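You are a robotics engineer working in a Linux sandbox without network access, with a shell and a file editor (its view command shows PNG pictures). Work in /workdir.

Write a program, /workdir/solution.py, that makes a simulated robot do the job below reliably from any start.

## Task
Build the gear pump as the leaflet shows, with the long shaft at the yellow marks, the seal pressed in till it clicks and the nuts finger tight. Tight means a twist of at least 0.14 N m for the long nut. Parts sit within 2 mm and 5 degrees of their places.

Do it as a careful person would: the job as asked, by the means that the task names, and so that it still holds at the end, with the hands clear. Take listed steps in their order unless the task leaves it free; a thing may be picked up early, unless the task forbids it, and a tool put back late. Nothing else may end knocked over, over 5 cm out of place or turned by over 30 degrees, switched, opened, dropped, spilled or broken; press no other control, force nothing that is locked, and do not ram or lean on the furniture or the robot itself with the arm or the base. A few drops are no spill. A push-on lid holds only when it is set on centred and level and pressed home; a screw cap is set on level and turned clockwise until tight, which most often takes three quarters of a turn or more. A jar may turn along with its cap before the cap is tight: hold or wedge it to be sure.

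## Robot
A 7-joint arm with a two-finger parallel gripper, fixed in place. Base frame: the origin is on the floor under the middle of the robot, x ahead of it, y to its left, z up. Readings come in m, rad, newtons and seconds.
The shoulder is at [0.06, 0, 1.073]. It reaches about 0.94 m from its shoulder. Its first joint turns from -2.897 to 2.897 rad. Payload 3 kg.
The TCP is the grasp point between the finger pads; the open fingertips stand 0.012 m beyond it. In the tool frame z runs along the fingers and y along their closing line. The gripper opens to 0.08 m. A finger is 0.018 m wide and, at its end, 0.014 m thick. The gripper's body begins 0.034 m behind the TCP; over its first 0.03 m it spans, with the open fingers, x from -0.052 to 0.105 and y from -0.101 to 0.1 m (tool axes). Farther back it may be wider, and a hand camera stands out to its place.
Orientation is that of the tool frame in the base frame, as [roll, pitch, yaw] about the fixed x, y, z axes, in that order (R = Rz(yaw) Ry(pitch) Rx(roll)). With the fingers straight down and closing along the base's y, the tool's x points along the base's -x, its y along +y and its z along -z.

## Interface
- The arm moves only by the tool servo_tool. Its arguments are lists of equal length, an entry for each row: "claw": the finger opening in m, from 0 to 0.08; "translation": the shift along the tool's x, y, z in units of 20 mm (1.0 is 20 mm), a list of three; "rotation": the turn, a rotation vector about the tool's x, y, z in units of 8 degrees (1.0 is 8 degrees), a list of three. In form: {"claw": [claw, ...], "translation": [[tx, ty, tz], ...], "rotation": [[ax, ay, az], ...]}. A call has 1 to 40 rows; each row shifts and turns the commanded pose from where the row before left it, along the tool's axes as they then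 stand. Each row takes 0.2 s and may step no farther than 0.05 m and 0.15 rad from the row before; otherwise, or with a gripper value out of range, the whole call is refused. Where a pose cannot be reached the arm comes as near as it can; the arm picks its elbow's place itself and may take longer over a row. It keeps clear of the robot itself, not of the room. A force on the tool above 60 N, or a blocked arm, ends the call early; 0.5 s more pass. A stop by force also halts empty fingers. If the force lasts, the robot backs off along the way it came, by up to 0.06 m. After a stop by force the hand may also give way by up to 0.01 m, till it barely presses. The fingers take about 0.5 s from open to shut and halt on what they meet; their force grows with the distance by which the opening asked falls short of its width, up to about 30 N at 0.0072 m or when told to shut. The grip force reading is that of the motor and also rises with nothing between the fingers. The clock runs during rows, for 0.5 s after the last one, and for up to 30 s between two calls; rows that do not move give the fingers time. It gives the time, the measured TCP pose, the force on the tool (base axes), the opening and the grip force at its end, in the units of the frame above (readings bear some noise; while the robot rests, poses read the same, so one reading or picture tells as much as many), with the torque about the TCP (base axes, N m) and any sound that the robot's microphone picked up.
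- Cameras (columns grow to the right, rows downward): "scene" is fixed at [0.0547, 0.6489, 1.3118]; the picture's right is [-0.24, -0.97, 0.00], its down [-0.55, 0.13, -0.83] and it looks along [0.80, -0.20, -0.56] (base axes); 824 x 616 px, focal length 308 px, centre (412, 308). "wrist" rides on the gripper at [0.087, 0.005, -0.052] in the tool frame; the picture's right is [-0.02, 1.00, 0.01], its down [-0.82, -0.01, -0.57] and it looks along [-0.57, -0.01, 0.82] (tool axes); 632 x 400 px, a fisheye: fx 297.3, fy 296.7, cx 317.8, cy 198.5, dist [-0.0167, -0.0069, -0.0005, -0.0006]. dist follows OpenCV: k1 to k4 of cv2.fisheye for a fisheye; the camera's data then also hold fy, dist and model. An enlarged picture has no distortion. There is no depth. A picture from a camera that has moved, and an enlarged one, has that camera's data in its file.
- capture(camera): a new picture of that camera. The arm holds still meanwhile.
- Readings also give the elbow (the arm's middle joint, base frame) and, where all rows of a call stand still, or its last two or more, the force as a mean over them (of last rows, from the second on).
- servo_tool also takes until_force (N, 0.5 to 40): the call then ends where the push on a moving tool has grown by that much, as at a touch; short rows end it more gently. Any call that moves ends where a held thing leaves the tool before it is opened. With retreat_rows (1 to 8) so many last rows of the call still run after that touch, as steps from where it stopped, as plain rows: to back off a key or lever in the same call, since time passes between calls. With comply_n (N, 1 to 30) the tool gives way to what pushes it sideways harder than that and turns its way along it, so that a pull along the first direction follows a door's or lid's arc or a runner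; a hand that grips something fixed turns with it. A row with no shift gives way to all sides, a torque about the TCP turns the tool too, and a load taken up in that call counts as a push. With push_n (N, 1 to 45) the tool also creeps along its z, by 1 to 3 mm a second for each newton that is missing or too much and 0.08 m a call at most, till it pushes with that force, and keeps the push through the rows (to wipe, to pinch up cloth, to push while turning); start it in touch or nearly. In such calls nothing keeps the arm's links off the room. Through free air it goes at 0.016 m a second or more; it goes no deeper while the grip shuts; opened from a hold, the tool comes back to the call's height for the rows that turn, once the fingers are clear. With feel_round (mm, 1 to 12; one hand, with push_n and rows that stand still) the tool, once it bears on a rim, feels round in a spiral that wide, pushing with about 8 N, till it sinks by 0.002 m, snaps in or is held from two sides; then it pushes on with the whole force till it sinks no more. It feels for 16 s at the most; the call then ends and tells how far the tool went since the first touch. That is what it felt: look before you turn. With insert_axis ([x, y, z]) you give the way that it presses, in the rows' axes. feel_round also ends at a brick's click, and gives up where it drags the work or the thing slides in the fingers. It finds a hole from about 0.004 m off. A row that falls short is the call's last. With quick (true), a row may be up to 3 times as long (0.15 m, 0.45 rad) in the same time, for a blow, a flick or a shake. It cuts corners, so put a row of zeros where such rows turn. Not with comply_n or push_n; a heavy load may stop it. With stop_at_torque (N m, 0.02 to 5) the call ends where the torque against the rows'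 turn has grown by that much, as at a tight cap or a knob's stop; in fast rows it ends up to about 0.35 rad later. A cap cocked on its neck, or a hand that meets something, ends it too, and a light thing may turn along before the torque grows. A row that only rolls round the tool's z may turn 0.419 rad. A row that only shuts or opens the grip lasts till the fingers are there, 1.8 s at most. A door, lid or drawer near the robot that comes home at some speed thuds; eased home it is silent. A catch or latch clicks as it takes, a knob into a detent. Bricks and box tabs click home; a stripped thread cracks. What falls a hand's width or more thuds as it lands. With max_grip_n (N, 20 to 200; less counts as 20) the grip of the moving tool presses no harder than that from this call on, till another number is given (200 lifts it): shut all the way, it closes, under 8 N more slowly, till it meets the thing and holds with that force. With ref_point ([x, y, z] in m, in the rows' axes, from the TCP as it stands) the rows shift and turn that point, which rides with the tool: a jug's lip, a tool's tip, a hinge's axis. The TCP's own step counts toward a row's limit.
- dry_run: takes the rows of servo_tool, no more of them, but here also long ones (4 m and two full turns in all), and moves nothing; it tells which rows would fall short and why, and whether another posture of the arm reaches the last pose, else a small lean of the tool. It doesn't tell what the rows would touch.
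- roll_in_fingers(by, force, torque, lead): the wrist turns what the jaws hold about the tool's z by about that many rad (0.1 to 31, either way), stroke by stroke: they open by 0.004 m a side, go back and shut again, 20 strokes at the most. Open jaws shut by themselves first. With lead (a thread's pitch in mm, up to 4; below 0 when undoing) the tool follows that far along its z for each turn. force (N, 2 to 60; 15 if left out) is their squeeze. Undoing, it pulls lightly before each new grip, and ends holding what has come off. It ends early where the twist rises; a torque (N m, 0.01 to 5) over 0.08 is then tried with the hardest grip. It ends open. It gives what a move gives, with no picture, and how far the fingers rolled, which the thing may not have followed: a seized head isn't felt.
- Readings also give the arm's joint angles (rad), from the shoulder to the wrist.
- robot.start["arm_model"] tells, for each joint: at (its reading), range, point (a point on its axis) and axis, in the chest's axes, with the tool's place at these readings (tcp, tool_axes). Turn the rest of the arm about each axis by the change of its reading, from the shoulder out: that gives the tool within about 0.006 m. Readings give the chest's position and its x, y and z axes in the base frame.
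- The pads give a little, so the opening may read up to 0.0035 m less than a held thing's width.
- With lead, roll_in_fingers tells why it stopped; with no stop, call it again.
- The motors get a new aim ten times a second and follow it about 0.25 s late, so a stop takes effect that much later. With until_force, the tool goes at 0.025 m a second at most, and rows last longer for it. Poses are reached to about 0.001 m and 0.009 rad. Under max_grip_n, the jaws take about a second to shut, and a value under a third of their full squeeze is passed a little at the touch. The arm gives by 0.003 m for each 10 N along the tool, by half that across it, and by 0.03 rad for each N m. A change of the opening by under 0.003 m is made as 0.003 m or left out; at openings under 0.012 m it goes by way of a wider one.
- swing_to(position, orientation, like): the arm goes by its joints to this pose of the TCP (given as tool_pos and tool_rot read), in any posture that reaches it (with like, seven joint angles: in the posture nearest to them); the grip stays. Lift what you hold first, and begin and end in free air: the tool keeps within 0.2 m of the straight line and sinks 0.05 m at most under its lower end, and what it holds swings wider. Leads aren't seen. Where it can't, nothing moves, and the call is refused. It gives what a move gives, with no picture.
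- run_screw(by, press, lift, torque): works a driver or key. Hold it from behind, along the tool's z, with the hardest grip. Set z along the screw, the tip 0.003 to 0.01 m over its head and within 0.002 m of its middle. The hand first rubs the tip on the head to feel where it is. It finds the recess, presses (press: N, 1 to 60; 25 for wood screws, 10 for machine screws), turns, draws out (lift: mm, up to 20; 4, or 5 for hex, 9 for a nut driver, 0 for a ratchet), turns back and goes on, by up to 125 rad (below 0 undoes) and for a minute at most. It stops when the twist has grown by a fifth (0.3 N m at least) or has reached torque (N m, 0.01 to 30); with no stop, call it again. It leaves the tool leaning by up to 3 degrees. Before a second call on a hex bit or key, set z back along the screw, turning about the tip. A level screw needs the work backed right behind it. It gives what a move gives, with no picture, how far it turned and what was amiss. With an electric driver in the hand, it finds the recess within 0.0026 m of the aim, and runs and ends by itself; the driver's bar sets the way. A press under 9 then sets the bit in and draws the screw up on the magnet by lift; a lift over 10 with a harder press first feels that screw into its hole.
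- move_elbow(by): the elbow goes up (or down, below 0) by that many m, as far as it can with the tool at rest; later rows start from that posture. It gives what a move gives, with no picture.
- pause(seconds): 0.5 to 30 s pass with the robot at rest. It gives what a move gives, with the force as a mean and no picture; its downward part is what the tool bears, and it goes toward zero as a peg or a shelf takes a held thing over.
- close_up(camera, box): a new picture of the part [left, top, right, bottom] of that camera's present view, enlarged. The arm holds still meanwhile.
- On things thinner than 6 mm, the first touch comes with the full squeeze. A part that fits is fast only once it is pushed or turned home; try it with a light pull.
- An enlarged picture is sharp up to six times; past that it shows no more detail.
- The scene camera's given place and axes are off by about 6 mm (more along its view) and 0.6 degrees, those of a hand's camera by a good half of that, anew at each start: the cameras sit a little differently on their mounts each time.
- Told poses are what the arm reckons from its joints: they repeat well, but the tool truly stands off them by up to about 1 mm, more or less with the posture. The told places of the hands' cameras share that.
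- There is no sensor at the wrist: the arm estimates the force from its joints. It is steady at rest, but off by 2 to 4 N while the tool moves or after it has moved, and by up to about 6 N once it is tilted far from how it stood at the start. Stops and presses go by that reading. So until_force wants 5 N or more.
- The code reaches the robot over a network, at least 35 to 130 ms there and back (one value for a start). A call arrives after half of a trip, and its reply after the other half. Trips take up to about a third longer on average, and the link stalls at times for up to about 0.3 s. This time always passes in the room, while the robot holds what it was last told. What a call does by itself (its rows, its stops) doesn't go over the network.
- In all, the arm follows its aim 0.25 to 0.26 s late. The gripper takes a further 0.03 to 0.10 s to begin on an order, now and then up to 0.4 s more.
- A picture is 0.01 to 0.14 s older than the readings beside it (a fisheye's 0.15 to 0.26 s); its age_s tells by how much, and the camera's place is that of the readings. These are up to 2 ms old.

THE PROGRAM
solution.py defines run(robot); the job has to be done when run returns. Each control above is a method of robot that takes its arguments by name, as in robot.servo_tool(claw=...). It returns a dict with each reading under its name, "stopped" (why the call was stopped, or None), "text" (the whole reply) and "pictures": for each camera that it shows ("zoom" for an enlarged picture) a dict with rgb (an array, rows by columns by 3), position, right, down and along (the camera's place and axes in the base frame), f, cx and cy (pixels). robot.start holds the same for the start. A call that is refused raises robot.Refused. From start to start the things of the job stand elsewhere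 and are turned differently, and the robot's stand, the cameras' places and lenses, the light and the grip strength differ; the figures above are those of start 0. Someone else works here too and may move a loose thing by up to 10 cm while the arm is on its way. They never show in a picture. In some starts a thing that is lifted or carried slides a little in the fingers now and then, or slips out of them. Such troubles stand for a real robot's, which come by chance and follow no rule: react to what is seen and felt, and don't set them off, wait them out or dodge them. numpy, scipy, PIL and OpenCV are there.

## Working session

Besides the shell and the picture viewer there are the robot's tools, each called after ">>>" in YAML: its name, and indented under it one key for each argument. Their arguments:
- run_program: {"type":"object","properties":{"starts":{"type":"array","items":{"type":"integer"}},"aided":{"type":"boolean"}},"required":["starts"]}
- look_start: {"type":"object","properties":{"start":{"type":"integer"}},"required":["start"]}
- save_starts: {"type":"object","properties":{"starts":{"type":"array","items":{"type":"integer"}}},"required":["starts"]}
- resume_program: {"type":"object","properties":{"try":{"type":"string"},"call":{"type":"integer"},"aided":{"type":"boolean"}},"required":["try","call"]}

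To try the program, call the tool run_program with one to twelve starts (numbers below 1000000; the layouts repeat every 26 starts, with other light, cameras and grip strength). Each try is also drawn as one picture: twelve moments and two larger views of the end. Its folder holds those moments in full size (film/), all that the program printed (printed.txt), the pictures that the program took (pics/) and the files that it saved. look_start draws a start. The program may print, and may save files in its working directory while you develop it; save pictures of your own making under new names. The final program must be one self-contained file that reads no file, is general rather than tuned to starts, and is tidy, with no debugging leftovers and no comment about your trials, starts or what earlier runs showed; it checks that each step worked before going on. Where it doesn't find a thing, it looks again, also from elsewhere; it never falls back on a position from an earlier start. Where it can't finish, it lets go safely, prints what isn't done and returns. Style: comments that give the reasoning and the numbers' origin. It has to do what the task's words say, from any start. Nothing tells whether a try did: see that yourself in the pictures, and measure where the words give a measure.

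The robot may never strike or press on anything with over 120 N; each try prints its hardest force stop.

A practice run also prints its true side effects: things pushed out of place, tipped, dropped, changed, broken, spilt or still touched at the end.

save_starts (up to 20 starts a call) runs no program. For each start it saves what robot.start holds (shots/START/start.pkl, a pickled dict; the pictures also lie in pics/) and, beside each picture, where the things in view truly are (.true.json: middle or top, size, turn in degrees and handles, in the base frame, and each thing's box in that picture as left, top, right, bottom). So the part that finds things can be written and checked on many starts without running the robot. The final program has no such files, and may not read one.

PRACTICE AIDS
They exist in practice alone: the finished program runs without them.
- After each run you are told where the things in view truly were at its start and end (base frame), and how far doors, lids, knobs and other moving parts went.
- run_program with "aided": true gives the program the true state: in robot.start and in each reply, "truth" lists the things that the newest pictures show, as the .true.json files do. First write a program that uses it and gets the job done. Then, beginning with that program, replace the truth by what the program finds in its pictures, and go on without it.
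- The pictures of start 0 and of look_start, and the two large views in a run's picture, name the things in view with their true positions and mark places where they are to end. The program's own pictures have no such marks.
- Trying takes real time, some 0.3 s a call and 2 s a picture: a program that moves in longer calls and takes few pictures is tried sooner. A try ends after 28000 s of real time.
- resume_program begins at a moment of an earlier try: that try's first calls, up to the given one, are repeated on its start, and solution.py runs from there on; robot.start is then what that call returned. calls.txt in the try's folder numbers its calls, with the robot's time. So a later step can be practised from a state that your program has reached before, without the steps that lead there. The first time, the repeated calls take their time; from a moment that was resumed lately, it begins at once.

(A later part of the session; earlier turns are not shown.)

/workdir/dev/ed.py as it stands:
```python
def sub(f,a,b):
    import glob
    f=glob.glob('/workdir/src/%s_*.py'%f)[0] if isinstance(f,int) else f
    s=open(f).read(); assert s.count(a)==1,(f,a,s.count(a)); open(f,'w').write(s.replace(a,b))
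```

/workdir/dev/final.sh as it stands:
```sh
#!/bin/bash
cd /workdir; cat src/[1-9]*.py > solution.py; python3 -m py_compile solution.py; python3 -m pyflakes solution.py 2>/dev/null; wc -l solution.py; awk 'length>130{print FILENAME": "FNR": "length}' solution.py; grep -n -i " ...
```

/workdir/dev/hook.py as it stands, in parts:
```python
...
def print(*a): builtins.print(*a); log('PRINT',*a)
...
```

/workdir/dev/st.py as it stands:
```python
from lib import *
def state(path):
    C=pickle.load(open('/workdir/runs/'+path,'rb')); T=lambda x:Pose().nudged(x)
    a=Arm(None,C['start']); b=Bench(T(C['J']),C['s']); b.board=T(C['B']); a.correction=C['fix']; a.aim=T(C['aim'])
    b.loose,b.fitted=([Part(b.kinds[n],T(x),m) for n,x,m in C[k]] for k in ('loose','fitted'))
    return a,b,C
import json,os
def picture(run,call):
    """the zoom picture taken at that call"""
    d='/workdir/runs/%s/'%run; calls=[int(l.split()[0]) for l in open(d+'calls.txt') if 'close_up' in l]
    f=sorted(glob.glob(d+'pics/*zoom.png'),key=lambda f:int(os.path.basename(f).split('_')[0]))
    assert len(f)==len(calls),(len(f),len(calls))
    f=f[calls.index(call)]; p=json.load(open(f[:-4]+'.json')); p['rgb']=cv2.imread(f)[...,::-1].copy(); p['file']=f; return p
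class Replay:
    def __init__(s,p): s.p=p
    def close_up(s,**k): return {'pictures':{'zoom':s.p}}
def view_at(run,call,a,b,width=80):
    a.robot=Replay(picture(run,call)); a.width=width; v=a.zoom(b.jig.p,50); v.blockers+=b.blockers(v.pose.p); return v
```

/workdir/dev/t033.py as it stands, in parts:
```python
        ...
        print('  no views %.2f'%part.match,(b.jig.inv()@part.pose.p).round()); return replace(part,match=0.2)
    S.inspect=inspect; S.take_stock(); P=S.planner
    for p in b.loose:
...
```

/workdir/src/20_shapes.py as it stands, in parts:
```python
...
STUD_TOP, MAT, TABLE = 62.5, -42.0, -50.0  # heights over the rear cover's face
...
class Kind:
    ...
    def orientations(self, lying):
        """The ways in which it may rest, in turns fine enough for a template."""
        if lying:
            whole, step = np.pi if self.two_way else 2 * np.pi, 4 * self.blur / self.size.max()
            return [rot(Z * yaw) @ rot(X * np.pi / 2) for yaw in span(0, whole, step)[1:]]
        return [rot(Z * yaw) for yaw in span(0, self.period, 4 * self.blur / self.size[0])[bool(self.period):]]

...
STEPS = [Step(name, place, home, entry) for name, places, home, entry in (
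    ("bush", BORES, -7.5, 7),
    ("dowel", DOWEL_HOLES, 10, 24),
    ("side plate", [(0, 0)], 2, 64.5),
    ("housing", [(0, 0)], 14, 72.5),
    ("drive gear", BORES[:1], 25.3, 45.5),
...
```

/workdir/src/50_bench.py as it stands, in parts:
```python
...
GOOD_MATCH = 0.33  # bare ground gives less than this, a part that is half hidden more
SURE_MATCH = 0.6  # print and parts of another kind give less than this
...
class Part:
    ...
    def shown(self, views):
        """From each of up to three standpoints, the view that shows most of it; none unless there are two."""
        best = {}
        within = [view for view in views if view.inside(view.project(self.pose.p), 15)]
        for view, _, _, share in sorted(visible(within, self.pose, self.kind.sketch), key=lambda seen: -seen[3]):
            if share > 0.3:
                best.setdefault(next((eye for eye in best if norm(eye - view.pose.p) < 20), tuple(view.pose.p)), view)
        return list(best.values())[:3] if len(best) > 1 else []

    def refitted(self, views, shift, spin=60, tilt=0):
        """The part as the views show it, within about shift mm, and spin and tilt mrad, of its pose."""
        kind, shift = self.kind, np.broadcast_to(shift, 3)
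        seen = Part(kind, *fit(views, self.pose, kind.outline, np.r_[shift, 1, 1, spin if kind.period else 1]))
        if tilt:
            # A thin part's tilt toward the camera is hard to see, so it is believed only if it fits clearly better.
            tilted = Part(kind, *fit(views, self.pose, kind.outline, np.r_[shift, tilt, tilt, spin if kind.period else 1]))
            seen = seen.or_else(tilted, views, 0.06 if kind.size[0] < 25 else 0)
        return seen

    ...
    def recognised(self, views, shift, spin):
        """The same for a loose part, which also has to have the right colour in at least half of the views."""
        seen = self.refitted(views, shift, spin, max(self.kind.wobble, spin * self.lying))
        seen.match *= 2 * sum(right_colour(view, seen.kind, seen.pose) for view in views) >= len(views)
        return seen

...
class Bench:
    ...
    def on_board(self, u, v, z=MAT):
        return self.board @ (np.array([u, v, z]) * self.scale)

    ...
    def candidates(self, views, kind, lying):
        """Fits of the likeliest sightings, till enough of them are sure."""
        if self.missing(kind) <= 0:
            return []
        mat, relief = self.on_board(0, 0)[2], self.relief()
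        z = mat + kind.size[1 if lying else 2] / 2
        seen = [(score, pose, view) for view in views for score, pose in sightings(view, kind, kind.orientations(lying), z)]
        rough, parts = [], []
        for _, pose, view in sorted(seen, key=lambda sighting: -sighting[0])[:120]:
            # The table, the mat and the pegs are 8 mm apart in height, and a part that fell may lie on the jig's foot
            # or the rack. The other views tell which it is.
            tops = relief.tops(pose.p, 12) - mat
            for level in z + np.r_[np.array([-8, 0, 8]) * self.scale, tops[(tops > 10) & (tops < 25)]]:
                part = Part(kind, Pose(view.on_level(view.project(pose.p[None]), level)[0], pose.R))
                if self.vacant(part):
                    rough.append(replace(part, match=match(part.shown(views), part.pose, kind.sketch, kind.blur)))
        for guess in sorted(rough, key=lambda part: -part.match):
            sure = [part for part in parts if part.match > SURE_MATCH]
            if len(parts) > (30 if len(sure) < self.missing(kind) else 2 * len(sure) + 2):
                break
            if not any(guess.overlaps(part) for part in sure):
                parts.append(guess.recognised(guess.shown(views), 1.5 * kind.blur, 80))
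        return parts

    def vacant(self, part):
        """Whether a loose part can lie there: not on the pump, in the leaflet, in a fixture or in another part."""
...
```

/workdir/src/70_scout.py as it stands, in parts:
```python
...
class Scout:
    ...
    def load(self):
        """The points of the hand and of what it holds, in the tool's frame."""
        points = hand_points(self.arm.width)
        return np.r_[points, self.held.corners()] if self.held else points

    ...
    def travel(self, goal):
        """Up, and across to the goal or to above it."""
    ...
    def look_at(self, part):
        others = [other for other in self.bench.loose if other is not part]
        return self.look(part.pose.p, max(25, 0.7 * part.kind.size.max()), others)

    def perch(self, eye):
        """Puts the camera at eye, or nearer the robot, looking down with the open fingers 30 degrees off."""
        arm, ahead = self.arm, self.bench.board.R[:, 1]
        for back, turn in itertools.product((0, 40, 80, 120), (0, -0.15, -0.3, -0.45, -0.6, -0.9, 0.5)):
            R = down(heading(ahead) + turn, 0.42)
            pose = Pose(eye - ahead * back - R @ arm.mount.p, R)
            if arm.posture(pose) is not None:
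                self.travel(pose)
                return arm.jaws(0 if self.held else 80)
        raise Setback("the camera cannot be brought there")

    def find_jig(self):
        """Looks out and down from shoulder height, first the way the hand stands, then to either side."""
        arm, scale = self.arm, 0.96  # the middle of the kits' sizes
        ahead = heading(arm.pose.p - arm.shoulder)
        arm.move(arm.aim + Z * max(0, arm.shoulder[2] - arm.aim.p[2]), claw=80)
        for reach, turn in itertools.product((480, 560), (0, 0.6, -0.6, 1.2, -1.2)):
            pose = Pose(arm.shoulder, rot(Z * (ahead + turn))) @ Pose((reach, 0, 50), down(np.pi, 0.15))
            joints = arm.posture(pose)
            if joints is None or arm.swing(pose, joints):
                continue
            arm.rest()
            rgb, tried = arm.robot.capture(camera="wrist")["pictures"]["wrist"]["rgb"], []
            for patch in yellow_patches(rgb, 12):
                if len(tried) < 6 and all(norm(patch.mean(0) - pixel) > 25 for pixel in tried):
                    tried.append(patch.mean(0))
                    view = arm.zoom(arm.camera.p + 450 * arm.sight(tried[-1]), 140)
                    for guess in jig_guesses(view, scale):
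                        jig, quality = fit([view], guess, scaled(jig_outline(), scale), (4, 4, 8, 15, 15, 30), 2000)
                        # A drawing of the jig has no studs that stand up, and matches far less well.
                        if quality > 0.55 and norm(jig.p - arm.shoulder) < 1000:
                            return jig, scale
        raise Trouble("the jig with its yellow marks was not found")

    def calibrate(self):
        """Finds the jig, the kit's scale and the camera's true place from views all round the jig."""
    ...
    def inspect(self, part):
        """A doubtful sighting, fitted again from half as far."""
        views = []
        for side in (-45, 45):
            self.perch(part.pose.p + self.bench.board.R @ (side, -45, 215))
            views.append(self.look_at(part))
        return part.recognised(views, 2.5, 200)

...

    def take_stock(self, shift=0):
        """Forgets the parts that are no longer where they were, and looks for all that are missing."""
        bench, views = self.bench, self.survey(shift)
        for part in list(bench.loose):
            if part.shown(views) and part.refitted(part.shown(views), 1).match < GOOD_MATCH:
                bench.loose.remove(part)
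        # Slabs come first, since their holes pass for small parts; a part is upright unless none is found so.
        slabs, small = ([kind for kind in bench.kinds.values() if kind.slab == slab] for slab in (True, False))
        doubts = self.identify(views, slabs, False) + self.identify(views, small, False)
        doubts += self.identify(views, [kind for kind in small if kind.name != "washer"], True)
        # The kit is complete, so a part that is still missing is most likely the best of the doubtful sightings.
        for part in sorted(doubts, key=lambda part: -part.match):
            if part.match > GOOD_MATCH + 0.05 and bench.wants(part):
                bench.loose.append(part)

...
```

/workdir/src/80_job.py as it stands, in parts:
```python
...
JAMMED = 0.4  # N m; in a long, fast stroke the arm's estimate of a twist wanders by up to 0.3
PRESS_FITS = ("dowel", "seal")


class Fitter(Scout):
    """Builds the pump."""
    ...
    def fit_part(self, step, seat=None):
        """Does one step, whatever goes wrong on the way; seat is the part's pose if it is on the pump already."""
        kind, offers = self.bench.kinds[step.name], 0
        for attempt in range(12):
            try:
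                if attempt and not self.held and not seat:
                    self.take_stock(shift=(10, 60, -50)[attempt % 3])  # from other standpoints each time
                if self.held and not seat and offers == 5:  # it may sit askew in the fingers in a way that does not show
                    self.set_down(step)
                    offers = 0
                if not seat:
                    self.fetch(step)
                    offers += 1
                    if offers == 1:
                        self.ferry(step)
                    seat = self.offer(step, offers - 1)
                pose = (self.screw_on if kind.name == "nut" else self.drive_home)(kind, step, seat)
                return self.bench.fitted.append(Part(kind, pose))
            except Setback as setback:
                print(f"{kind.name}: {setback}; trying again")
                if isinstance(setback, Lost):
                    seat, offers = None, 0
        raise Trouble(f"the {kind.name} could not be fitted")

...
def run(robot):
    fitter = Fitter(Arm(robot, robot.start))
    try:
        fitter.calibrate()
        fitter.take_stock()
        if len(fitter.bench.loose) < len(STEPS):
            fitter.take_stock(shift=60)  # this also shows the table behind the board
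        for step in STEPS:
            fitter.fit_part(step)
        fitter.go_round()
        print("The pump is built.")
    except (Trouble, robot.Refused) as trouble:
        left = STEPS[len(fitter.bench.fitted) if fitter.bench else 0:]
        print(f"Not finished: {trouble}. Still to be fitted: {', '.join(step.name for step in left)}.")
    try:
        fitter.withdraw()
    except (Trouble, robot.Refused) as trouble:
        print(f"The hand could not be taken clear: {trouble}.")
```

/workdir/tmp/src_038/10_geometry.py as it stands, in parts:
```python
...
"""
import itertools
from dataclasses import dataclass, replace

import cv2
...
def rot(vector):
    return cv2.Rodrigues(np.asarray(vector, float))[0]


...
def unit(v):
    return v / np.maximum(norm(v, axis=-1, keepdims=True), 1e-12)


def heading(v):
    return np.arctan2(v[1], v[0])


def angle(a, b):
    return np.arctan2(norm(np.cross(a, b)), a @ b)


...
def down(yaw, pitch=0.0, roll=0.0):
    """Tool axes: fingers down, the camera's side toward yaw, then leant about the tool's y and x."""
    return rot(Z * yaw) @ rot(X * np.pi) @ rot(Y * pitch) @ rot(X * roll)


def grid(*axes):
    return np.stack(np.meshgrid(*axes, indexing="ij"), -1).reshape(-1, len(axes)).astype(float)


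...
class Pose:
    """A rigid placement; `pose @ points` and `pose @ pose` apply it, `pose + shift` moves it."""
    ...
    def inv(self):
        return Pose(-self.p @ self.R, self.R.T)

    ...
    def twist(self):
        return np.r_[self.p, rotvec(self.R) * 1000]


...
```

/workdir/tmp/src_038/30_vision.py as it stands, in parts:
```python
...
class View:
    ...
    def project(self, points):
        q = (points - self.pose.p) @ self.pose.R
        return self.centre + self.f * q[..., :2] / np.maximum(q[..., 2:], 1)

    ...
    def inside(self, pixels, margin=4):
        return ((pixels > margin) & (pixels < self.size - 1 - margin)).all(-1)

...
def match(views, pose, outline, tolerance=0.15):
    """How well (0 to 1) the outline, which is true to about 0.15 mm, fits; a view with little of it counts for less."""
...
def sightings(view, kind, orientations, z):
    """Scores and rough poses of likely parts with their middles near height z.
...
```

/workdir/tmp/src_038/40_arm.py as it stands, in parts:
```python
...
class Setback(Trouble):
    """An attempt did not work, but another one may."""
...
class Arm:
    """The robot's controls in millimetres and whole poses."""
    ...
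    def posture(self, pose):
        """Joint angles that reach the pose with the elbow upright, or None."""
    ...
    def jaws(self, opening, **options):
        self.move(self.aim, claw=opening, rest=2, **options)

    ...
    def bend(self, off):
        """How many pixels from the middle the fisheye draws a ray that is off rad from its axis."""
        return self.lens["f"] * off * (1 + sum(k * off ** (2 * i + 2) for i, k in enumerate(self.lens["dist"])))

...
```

```bash
cd /workdir; cat > dev/fake.py <<'E'
from st import *
class Fake:
    """ideal arm + the recorded pictures of a clean run, in order"""
    class Refused(Exception): pass
    def __init__(s,run):
        s.start=pickle.load(open('/workdir/shots/%s/start.pkl'%run.split('start')[1],'rb')); s.a=Arm(None,s.start); s.pose=s.a.pose; s.q=s.a.joints; s.w=.08; s.n=0
        s.files=sorted(glob.glob('/workdir/runs/%s/pics/*.png'%run),key=lambda f:int(os.path.basename(f).split('_')[0]))[2:]
    def r(s):
        s.n+=1; return {'tool_pos':s.pose.p/1000,'tool_rot':Rotation.from_matrix(s.pose.R).as_euler('xyz'),'joint angles':s.q,'grip_width':s.w,'contact_force':[0,0,0],'moment':[0,0,0],'stopped':None}
    def swing_to(s,position,orientation,like): s.pose=Pose(np.array(position)*1000,Rotation.from_euler('xyz',orientation).as_matrix()); s.q=like; return s.r()
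    def pause(s,**k): return s.r()
    def servo_tool(s,claw,translation,rotation,**k):
        for t,r in zip(translation,rotation): s.pose=s.pose@Pose(np.array(t)*20,rot(np.array(r)*np.radians(8)))
        q=s.a.posture(s.pose); s.q=s.q if q is None else q; s.w=claw[-1]; return s.r()
    def pic(s):
        s.n+=1; f=s.files.pop(0); p=json.load(open(f[:-4]+'.json')); p['rgb']=cv2.imread(f)[...,::-1].copy(); return p
    def capture(s,camera): return {'pictures':{camera:s.pic()}}
    def close_up(s,**k): return {'pictures':{'zoom':s.pic()}}
def calibrated(run):
    R=Fake(run); F=Fitter(Arm(R,R.start)); F.calibrate(); b=F.bench
    pickle.dump(dict(i=0,n=R.n,J=b.jig.twist(),B=b.board.twist(),s=b.scale,fix=F.arm.correction,start=R.start,aim=F.arm.aim.twist(),claw=80,loose=[],fitted=[]),open('/workdir/runs/%s/state00.pkl'%run,'wb'))
    return F
E
cat > tmp/t.py <<'E'
from fake import *
F=calibrated('038_start336'); b=F.bench; a=F.arm; print(a.mount.p,angle(a.mount.axis,Z),a.shoulder,b.jig.p,a.limits.T)
def insp(p):
    print('inspect',p.kind.name,round(p.match,2),(b.jig.inv()@p.pose.p).round(),p.pose.p.round()); return replace(p,match=.2)
F.inspect=insp; F.take_stock(); print([(p.kind.name[:3],round(p.match,2),(b.jig.inv()@p.pose.p).round()) for p in b.loose])
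E
TO=300 dev/py tmp/t.py
```

```text
[86.7 -2.87 -51.4 ] 0.5673829723176897 [60.1 0 1073.1] [575.05 426.23 790.63] [[-2.86 -1.73 -2.86 0.1 -2.86 -0.58 -3.65]
 [2.86 1.73 2.86 3.04 2.86 3.12 2.08]]
inspect nut 0.36 [-89 -287 -32] [304 298 759]
inspect nut 0.37 [42 -216 -33] [445 249 758]
inspect nut 0.47 [42 -212 -21] [447 252 770]
inspect nut 0.41 [124 -246 -40] [478 168 751]
inspect nut 0.4 [-31 -50 -16] [517 415 775]
inspect nut 0.36 [-10 -213 -23] [412 289 767]
[('hou', (0.88), array([-20., -140., -30])), ('sid', (0.87), array([-293., 11., -30])), ('sid', (0.87), array([-163., 11., -30])), ('sea', (0.85), array([284., -35., -34])), ('bus', (0.79), array([402., -188., -40])), ('nut', (0.75), array([199., -205., -32])), ('nut', (0.74), array([272., -105., -33])), ('bus', (0.72), array([-114., -222., -33])), ('idl', (0.7), array([205., 6., -12])), ('nut', (0.7), array([309., -224., -32])), ('dri', (0.69), array([151., 6., -2])), ('dow', (0.68), array([259., 6., -17])), ('was', (0.67), array([-257., -171., -29])), ('dow', (0.64), array([333., 9., -17])), ('was', (0.64), array([-212., -171., -30])), ('was', (0.63), array([-162., -170., -29])), ('was', (0.61), array([-307., -170., -30]))]
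```

```bash
cd /workdir; cat > tmp/t.py <<'E'
from st import *
run='038_start336'; a,b,C=state(run+'/state00.pkl'); d='/workdir/runs/%s/'%run
calls=[c for c in (int(l.split()[0]) for l in open(d+'calls.txt') if 'close_up' in l) if c>C['n']][:20]
V=[view_at(run,c,a,b) for c in calls]; k=b.kinds['cover']
T=[t for t in json.load(open('/workdir/shots/336/pics/000_scene.true.json')) if 'front cover' in t['name']]; print(T)
p=np.array([348,299,759.]); print(b.jig.inv()@p); ims=[]
for v in V:
    if v.inside(v.project(p),-40): ims.append(cv2.resize(v.rgb[...,::-1],(400,400))); print((b.jig.inv()@v.pose.p).round(),v.project(p).round(),[(round(s,2),(b.jig.inv()@q.p).round()) for s,q in sorted(sightings(v,k,k.orientations(False),b.on_board(0,0)[2]+k.height/2),key=lambda x:-x[0])[:2]])
cv2.imwrite('/workdir/tmp/a.png',np.hstack(ims))
print([(round(q.match,2),(b.jig.inv()@q.pose.p).round()) for q in sorted(b.candidates(V,k,False),key=lambda q:-q.match)[:8]])
E
TO=300 dev/py tmp/t.py
```

```text
Traceback (most recent call last):
 File "/workdir/tmp/t.py", line 5, in <module>
 T=[t for t in json.load(open('/workdir/shots/336/pics/000_scene.true.json')) if 'front cover' in t['name']]; print(T)
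 ~^^^^^^^^
TypeError: string indices must be integers, not 'str'
```

View /workdir/tmp/a.png

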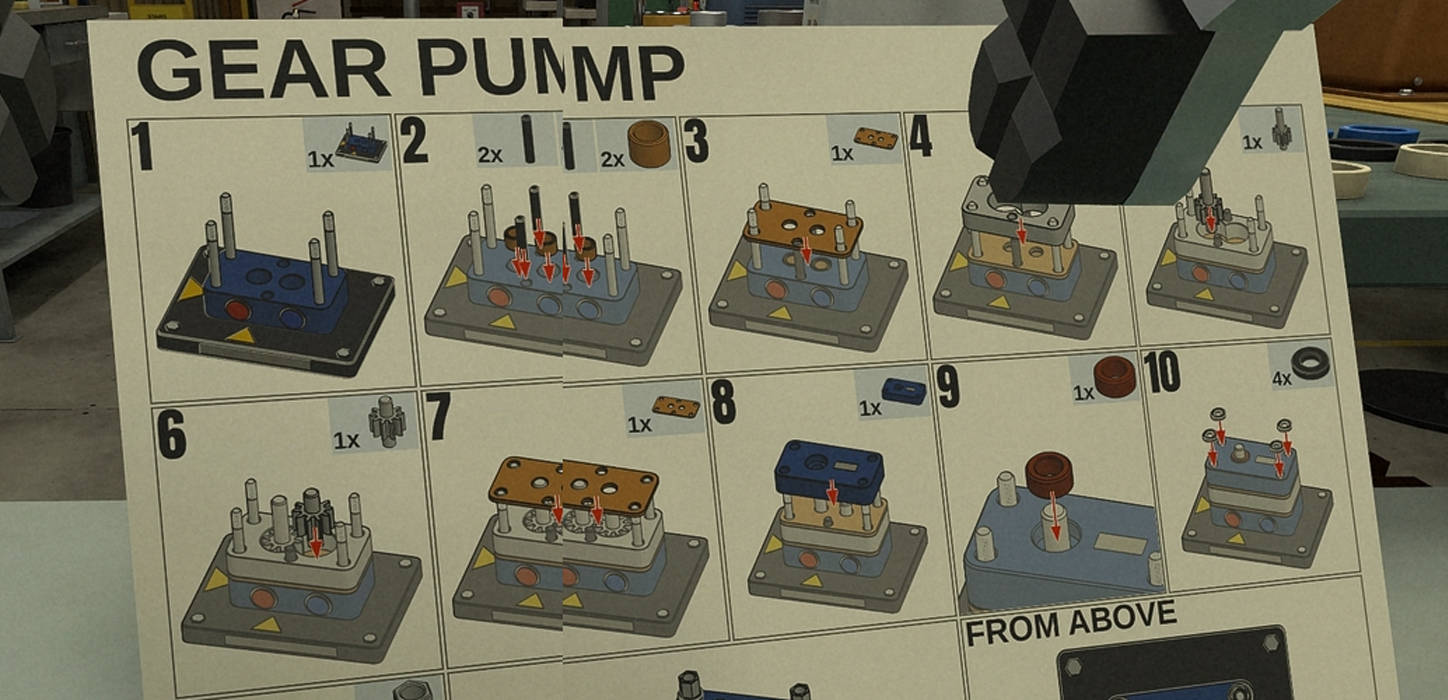

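```bash
cd /workdir; sed -i '/^T=\[/d' tmp/t.py; TO=300 dev/py tmp/t.py
```

```text
[-59.9 -253.28 -31.63]
[-177 -91 331] [635 444] [((0.22), array([-129., -212., -29])), ((0.22), array([-62., -254., -29]))]
[1 -90 330] [656 400] [((0.22), array([-195., -165., -29])), ((0.22), array([-253., -172., -29]))]
[1 -90 330] [169 475] [((0.54), array([-20., -141., -29])), ((0.53), array([-60., -254., -29]))]
[177 -91 330] [308 440] [((0.54), array([-19., -141., -29])), ((0.33), array([-22., -169., -29]))]
[((0.63), array([-20., -140., -30])), ((0.62), array([-293., 11., -38])), ((0.61), array([-163., 11., -38])), ((0.32), array([-44., -66., -30])), ((0.32), array([-44., -66., -31])), ((0.27), array([-43., -222., -30])), ((0.27), array([-42., -222., -29])), ((0.23), array([-22., -203., -31]))]
```

View /workdir/tmp/a.png

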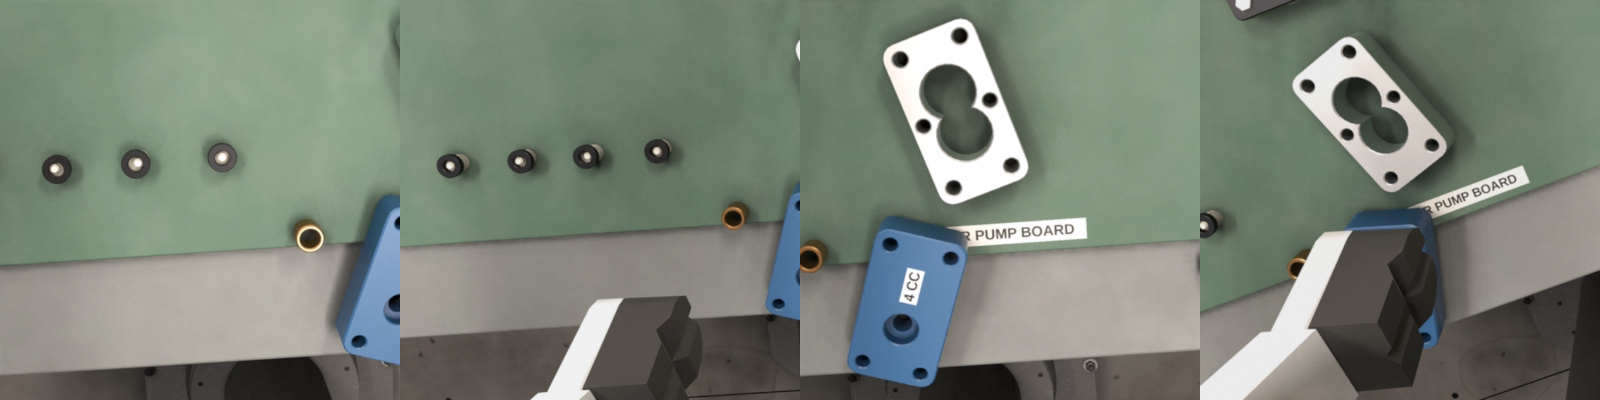

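```bash
cd /workdir; cat > tmp/e.py <<'E'
from ed import sub
sub(50,'''        """From each of up to three standpoints, the view that shows most of it; none unless there are two."""''','''        """From each of up to three standpoints, the view that shows most of it."""''')
sub(50,"return list(best.values())[:3] if len(best) > 1 else []","return list(best.values())[:3]")
sub(50,'''                if self.vacant(part):
                    rough.append(replace(part, match=match(part.shown(views), part.pose, kind.sketch, kind.blur)))
''','''                if self.vacant(part):
                    shown = part.shown(views)
                    rough.append(replace(part, match=match(shown, part.pose, kind.sketch, kind.blur)).weighed(shown))
''')
sub(50,'''                parts.append(guess.recognised(guess.shown(views), 1.5 * kind.blur, 80))
''','''                shown = guess.shown(views)
                parts.append(guess.recognised(shown, 1.5 * kind.blur, 80).weighed(shown))
''')
sub(50,'''    def refitted(self, views, shift''','''    def weighed(self, views):
        """One standpoint does not tell the distance, so what shows from no other is never sure."""
        return self if len(views) > 1 else replace(self, match=self.match * SURE_MATCH)

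    def refitted(self, views, shift''')
sub(70,'''            if part.shown(views) and part.refitted(part.shown(views), 1).match < GOOD_MATCH:
''','''            shown = part.shown(views)
            if len(shown) > 1 and part.refitted(shown, 1).match < GOOD_MATCH:
''')
s=open('/workdir/src/70_scout.py').read(); a=s.index('    def perch('); b=s.index('    def find_jig(')
sub(70,s[a:b],'''    def perch(self, eye):
        """Puts the camera at eye, looking down with the fingers 30 degrees off, or else aslant over the same spot."""
        arm, ahead = self.arm, heading(self.bench.board.R[:, 1])
        spot, hinge = np.r_[eye[:2], self.bench.on_board(0, 0)[2]], unit(np.cross(eye - arm.shoulder, Z))
        for slant, turn in itertools.product((0, 0.12, -0.12, 0.25, -0.25, 0.4, -0.4, 0.6), (0, -0.15, -0.3, -0.45, -0.6, -0.9, 0.5)):
            R = down(ahead + turn, 0.42)
            pose = Pose(spot, rot(hinge * slant)) @ Pose(eye - spot - R @ arm.mount.p, R)
            if arm.posture(pose) is not None:
                self.travel(pose)
                return arm.jaws(0 if self.held else 80)
        raise Setback("the camera cannot be brought there")

'''.replace('''        for slant, turn in itertools.product((0, 0.12, -0.12, 0.25, -0.25, 0.4, -0.4, 0.6), (0, -0.15, -0.3, -0.45, -0.6, -0.9, 0.5)):
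''','''        slants, turns = (0, 0.12, -0.12, 0.25, -0.25, 0.4, -0.4, 0.6), (0, -0.15, -0.3, -0.45, -0.6, -0.9, 0.5)
        for slant, turn in itertools.product(slants, turns):
'''))
sub(70,'''            self.perch(part.pose.p + self.bench.board.R @ (side, -45, 215))
            views.append(self.look_at(part))
''','''            with suppress(Setback):  # a sighting that cannot be got at must not end the search for the others
                self.perch(part.pose.p + self.bench.board.R @ (side, -45, 215))
                views.append(self.look_at(part))
''')
sub(10,"import itertools\n","import itertools\nfrom contextlib import suppress\n")
sub(80,'''        fitter.take_stock()
        if len(fitter.bench.loose) < len(STEPS):
            fitter.take_stock(shift=60)  # this also shows the table behind the board
''','''        for shift in SHIFTS:  # a part that is overlooked could be knocked away
            if len(fitter.bench.loose) < len(STEPS):
                with suppress(Setback):
                    fitter.take_stock(shift)
''')
sub(80,"self.take_stock(shift=(10, 60, -50)[attempt % 3])  # from other standpoints each time","self.take_stock(SHIFTS[attempt % 3])")
sub(80,'''PRESS_FITS = ("dowel", "seal")
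''','''PRESS_FITS = ("dowel", "seal")
SHIFTS = (0, 60, -50)  # of one survey's standpoints after another: over the board, nearer its back, nearer its front
''')
sub(70,"def take_stock(self, shift=0):","def take_stock(self, shift):")
E
dev/py tmp/e.py; cat > dev/t_perch.py <<'E'
from st import *
for f in sys.argv[1:]:
    a,b,C=state(f+'/state00.pkl'); S=Fitter(a); S.bench=b; got=[]; S.travel=got.append; a.jaws=lambda *x:None; out=[]; sl=[]
    for shift in (0,60,-50):
        for u in (-380,-190,0,190,380):
            e=b.on_board(u,shift-95,MAT+400); S.perch(e); sl.append(int(norm((got[-1]@a.mount).p-e)))
    for u,v in grid((-480,-300,-90,100,300,430),(-310,-200,0,110)):
        p=b.on_board(u,v)
        for side in (-45,45):
            try:
                S.perch(p+b.board.R@(side,-45,222)); r=(got[-1]@a.mount).inv()@p; px=a.bend(angle(r,Z))*unit(r[:2])
                if abs(px[1])>175: out.append('fov%d,%d'%(u,v))
            except Setback: out.append('NO%d,%d'%(u,v))
    print(f,int(f[-3:])%26,sl,out,flush=True)
E
TO=400 dev/py dev/t_perch.py 038_start336 033_start296 033_start286 033_start293 033_start295 033_start289 033_start287 032_start277 033_start301 033_start307
```

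```text
038_start336 24 [0, 0, 0, 0, 0, 0, 0, 0, 0, 0, 0, 0, 0, 0, 0] []
033_start296 10 [0, 0, 0, 0, 0, 0, 0, 0, 0, 0, 0, 0, 0, 0, 0] []
033_start286 0 [0, 0, 0, 0, 0, 0, 0, 0, 0, 0, 0, 0, 0, 0, 0] []
033_start293 7 [0, 0, 0, 0, 0, 0, 0, 0, 0, 0, 0, 0, 0, 0, 0] []
033_start295 9 [0, 0, 0, 0, 0, 0, 0, 0, 0, 0, 0, 0, 0, 0, 0] []
033_start289 3 [0, 0, 0, 0, 0, 0, 0, 0, 0, 0, 0, 0, 0, 0, 0] []
033_start287 1 [0, 0, 0, 0, 0, 0, 0, 0, 0, 0, 0, 0, 0, 0, 0] []
032_start277 17 [0, 0, 0, 0, 0, 0, 0, 0, 0, 0, 0, 0, 0, 0, 0] []
033_start301 15 [0, 0, 0, 0, 0, 0, 0, 0, 0, 0, 0, 0, 0, 0, 0] []
033_start307 21 [0, 0, 0, 0, 0, 0, 0, 0, 0, 0, 0, 0, 0, 0, 0] []
```

```bash
cd /workdir; sed -i 's/S.take_stock()/S.take_stock(0)/' dev/restock.py dev/t033.py; cat > tmp/t.py <<'E'
from fake import *
F=calibrated('038_start336'); b=F.bench; a=F.arm
def insp(p):
    print('inspect',p.kind.name,round(p.match,2),(b.jig.inv()@p.pose.p).round(),p.lying); return replace(p,match=.8 if p.kind.name=='cover' else .2)
F.inspect=insp; F.take_stock(0)
E
(TO=550 dev/py dev/restock.py $(ls runs | grep 033_) > tmp/p1.txt & TO=100 dev/py tmp/t.py > tmp/p2.txt;  TO=450 dev/py dev/restock.py $(ls runs | grep 032_) >> tmp/p2.txt; wait); cat tmp/p1.txt tmp/p2.txt | cut -c1-260
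```

```text
033_start286 41s 19 19 new [] MISSING [] []
033_start287 44s 19 19 new [] MISSING [] ['washer 0.54>0.70', 'washer 0.53>0.69', 'washer 0.53>0.67', 'washer 0.52>0.57']
033_start288 37s 19 19 new [] MISSING [] ['washer 0.58>0.69']
033_start289 39s 19 19 new [] MISSING [] ['dowel 0.57>0.81', 'washer 0.57>0.67', 'dowel 0.55>0.64']
033_start290 48s 19 15 new [] MISSING ['washer'] ['washer 0.60 NEW[-171 -181 -33]', 'washer 0.59 NEW[-275 -182 -32]', 'washer 0.56 NEW[-223 -179 -33]', 'dowel 0.48>0.48', 'washer 0.46 NEW[-326 -180 -32]']
033_start292 35s 19 19 new [] MISSING [] []
033_start293 37s 19 19 new [] MISSING [] []
033_start295 64s 19 13 new [] MISSING ['dowel', 'washer'] ['washer 0.58 NEW[-224 -183 -31]', 'washer 0.55 NEW[-276 -182 -31]', 'dowel 0.54 NEW[334 7 -19]', 'washer 0.53 NEW[-328 -182 -31]', 'washer 0.52 NEW[-173 -181 -32]', 'dowel 0.50 NEW[-166 -73 2]', 'dowel
033_start296 55s 18 18 new [] MISSING ['bush'] ['washer 0.58>0.65', 'bush 0.48 NEW[-53 83 -42]', 'bush 0.41>0.24', 'bush 0.35>0.00']
033_start298 38s 19 19 new [] MISSING [] ['dowel 0.57>0.64']
033_start301 54s 19 18 new [] MISSING ['dowel'] ['dowel 0.58 NEW[318 -12 -17]', 'dowel 0.35 NEW[-45 -48 -16]', 'dowel 0.35 NEW[46 40 -17]', 'dowel 0.45 NEW[182 21 -35]', 'dowel 0.41 NEW[-42 -62 -26]', 'dowel 0.36 NEW[276 -9 -27]', 'dowel 0.36 NEW[24 -34 -19]']
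033_start307 37s 19 19 new [] MISSING [] ['washer 0.60>0.66', 'washer 0.58>0.69']
inspect cover 0.45 [-60 -254 -31] False
inspect nut 0.37 [42 -216 -33] False
inspect nut 0.47 [42 -212 -21] True
inspect nut 0.41 [124 -246 -40] True
inspect nut 0.4 [-31 -50 -16] True
inspect nut 0.36 [-10 -213 -23] True
032_start265 35s 19 19 new [] MISSING [] []
032_start266 38s 19 19 new [] MISSING [] ['washer 0.58>0.70', 'washer 0.58>0.70', 'dowel 0.57>0.63']
032_start268 39s 19 19 new [] MISSING [] ['washer 0.52>0.62', 'washer 0.51>0.61', 'washer 0.51>0.50', 'washer 0.51>0.63', 'dowel 0.49>0.57']
032_start271 68s 19 14 new [] MISSING ['dowel', 'washer'] ['dowel 0.60 NEW[332 6 -19]', 'washer 0.54 NEW[-225 -181 -32]', 'washer 0.54 NEW[-276 -180 -31]', 'washer 0.53 NEW[-174 -182 -31]', 'washer 0.50 NEW[-326 -179 -31]', 'dowel 0.41 NEW[-14 -147 4]', 'dowel
032_start272 42s 19 19 new [] MISSING [] ['dowel 0.58>0.55']
032_start274 50s 19 19 new [] MISSING [] ['washer 0.57>0.55', 'washer 0.53>0.67', 'washer 0.53>0.62', 'dowel 0.52>0.53', 'washer 0.52>0.67']
032_start276 38s 19 19 new [] MISSING [] ['washer 0.59>0.71']
032_start277 39s 19 19 new [] MISSING [] []
032_start278 45s 19 15 new [] MISSING ['washer'] ['washer 0.57 NEW[-171 -178 -31]', 'washer 0.56 NEW[-269 -179 -31]', 'washer 0.56 NEW[-321 -179 -31]', 'dowel 0.55>0.63', 'washer 0.54 NEW[-220 -177 -32]']
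032_start279 36s 19 19 new [] MISSING [] []
```

View /workdir/runs/038_start319/film.png

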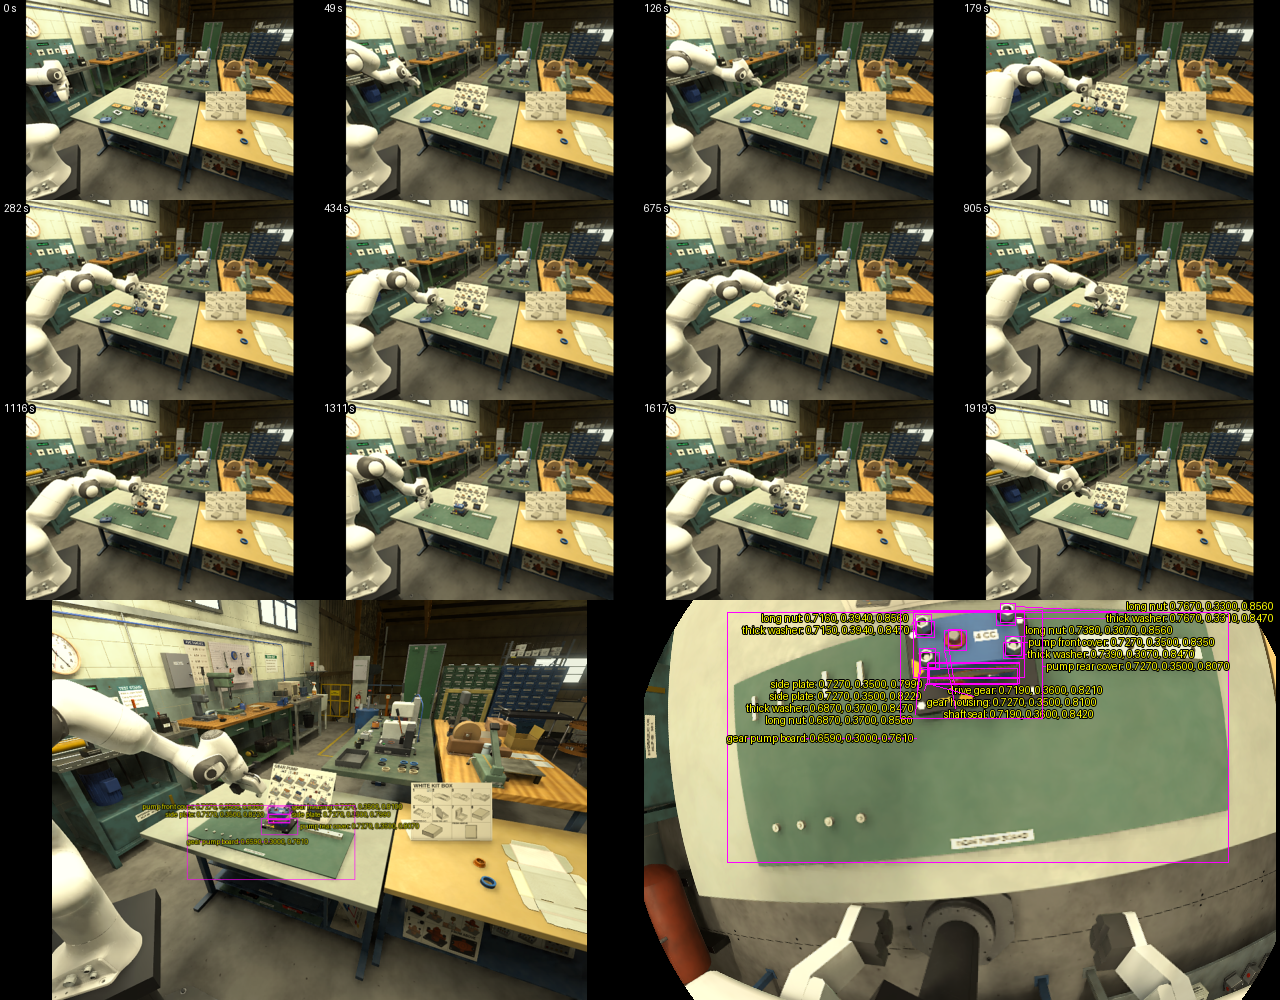

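```bash
cd /workdir && dev/final.sh && wc -l solution.py && diff -r tmp/src_038 src | head -150
```

```text
1829 solution.py
```

```bash
cd /workdir && ls -la tmp/src_038 src && grep -n "SHIFTS\|def perch\|weighed" solution.py; ls runs | tail -15; ls runs/038_start336
```

```text
src:
total 112
drwxr-xr-x  2 agent agent  4096 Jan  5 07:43 .
drwxr-xr-x 11 agent agent  4096 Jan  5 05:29 ..
-rw-r--r--  1 agent agent  3653 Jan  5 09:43 10_geometry.py
-rw-r--r--  1 agent agent  9740 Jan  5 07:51 20_shapes.py
-rw-r--r--  1 agent agent 13162 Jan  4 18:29 30_vision.py
-rw-r--r--  1 agent agent 11394 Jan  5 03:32 40_arm.py
-rw-r--r--  1 agent agent 12053 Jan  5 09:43 50_bench.py
-rw-r--r--  1 agent agent 14786 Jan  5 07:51 60_plan.py
-rw-r--r--  1 agent agent 12209 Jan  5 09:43 70_scout.py
-rw-r--r--  1 agent agent 18853 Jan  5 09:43 80_job.py

tmp/src_038:
total 112
drwxr-xr-x 2 agent agent  4096 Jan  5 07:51 .
drwxr-xr-x 7 agent agent  4096 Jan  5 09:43 ..
-rw-r--r-- 1 agent agent  3621 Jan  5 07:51 10_geometry.py
-rw-r--r-- 1 agent agent  9740 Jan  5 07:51 20_shapes.py
-rw-r--r-- 1 agent agent 13162 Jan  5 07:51 30_vision.py
-rw-r--r-- 1 agent agent 11394 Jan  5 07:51 40_arm.py
-rw-r--r-- 1 agent agent 11792 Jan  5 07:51 50_bench.py
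-rw-r--r-- 1 agent agent 14786 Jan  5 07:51 60_plan.py
-rw-r--r-- 1 agent agent 11861 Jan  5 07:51 70_scout.py
-rw-r--r-- 1 agent agent 18729 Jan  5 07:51 80_job.py
851:    def weighed(self, views):
988:                    rough.append(replace(part, match=match(shown, part.pose, kind.sketch, kind.blur)).weighed(shown))
995:                parts.append(guess.recognised(shown, 1.5 * kind.blur, 80).weighed(shown))
1306:    def perch(self, eye):
1462:SHIFTS = (0, 60, -50)  # of one survey's standpoints after another: over the board, nearer its back, nearer its front
1779:                    self.take_stock(SHIFTS[attempt % 3])
1815:        for shift in SHIFTS:  # a part that is overlooked could be knocked away
035_start298
036_start290
037_start286
038_start312
038_start316
038_start317
038_start318
038_start319
038_start322
038_start324
038_start325
038_start329
038_start330
038_start334
038_start336
calls.txt
film
film.png
pics
printed.txt
solution.py
state00.pkl
```

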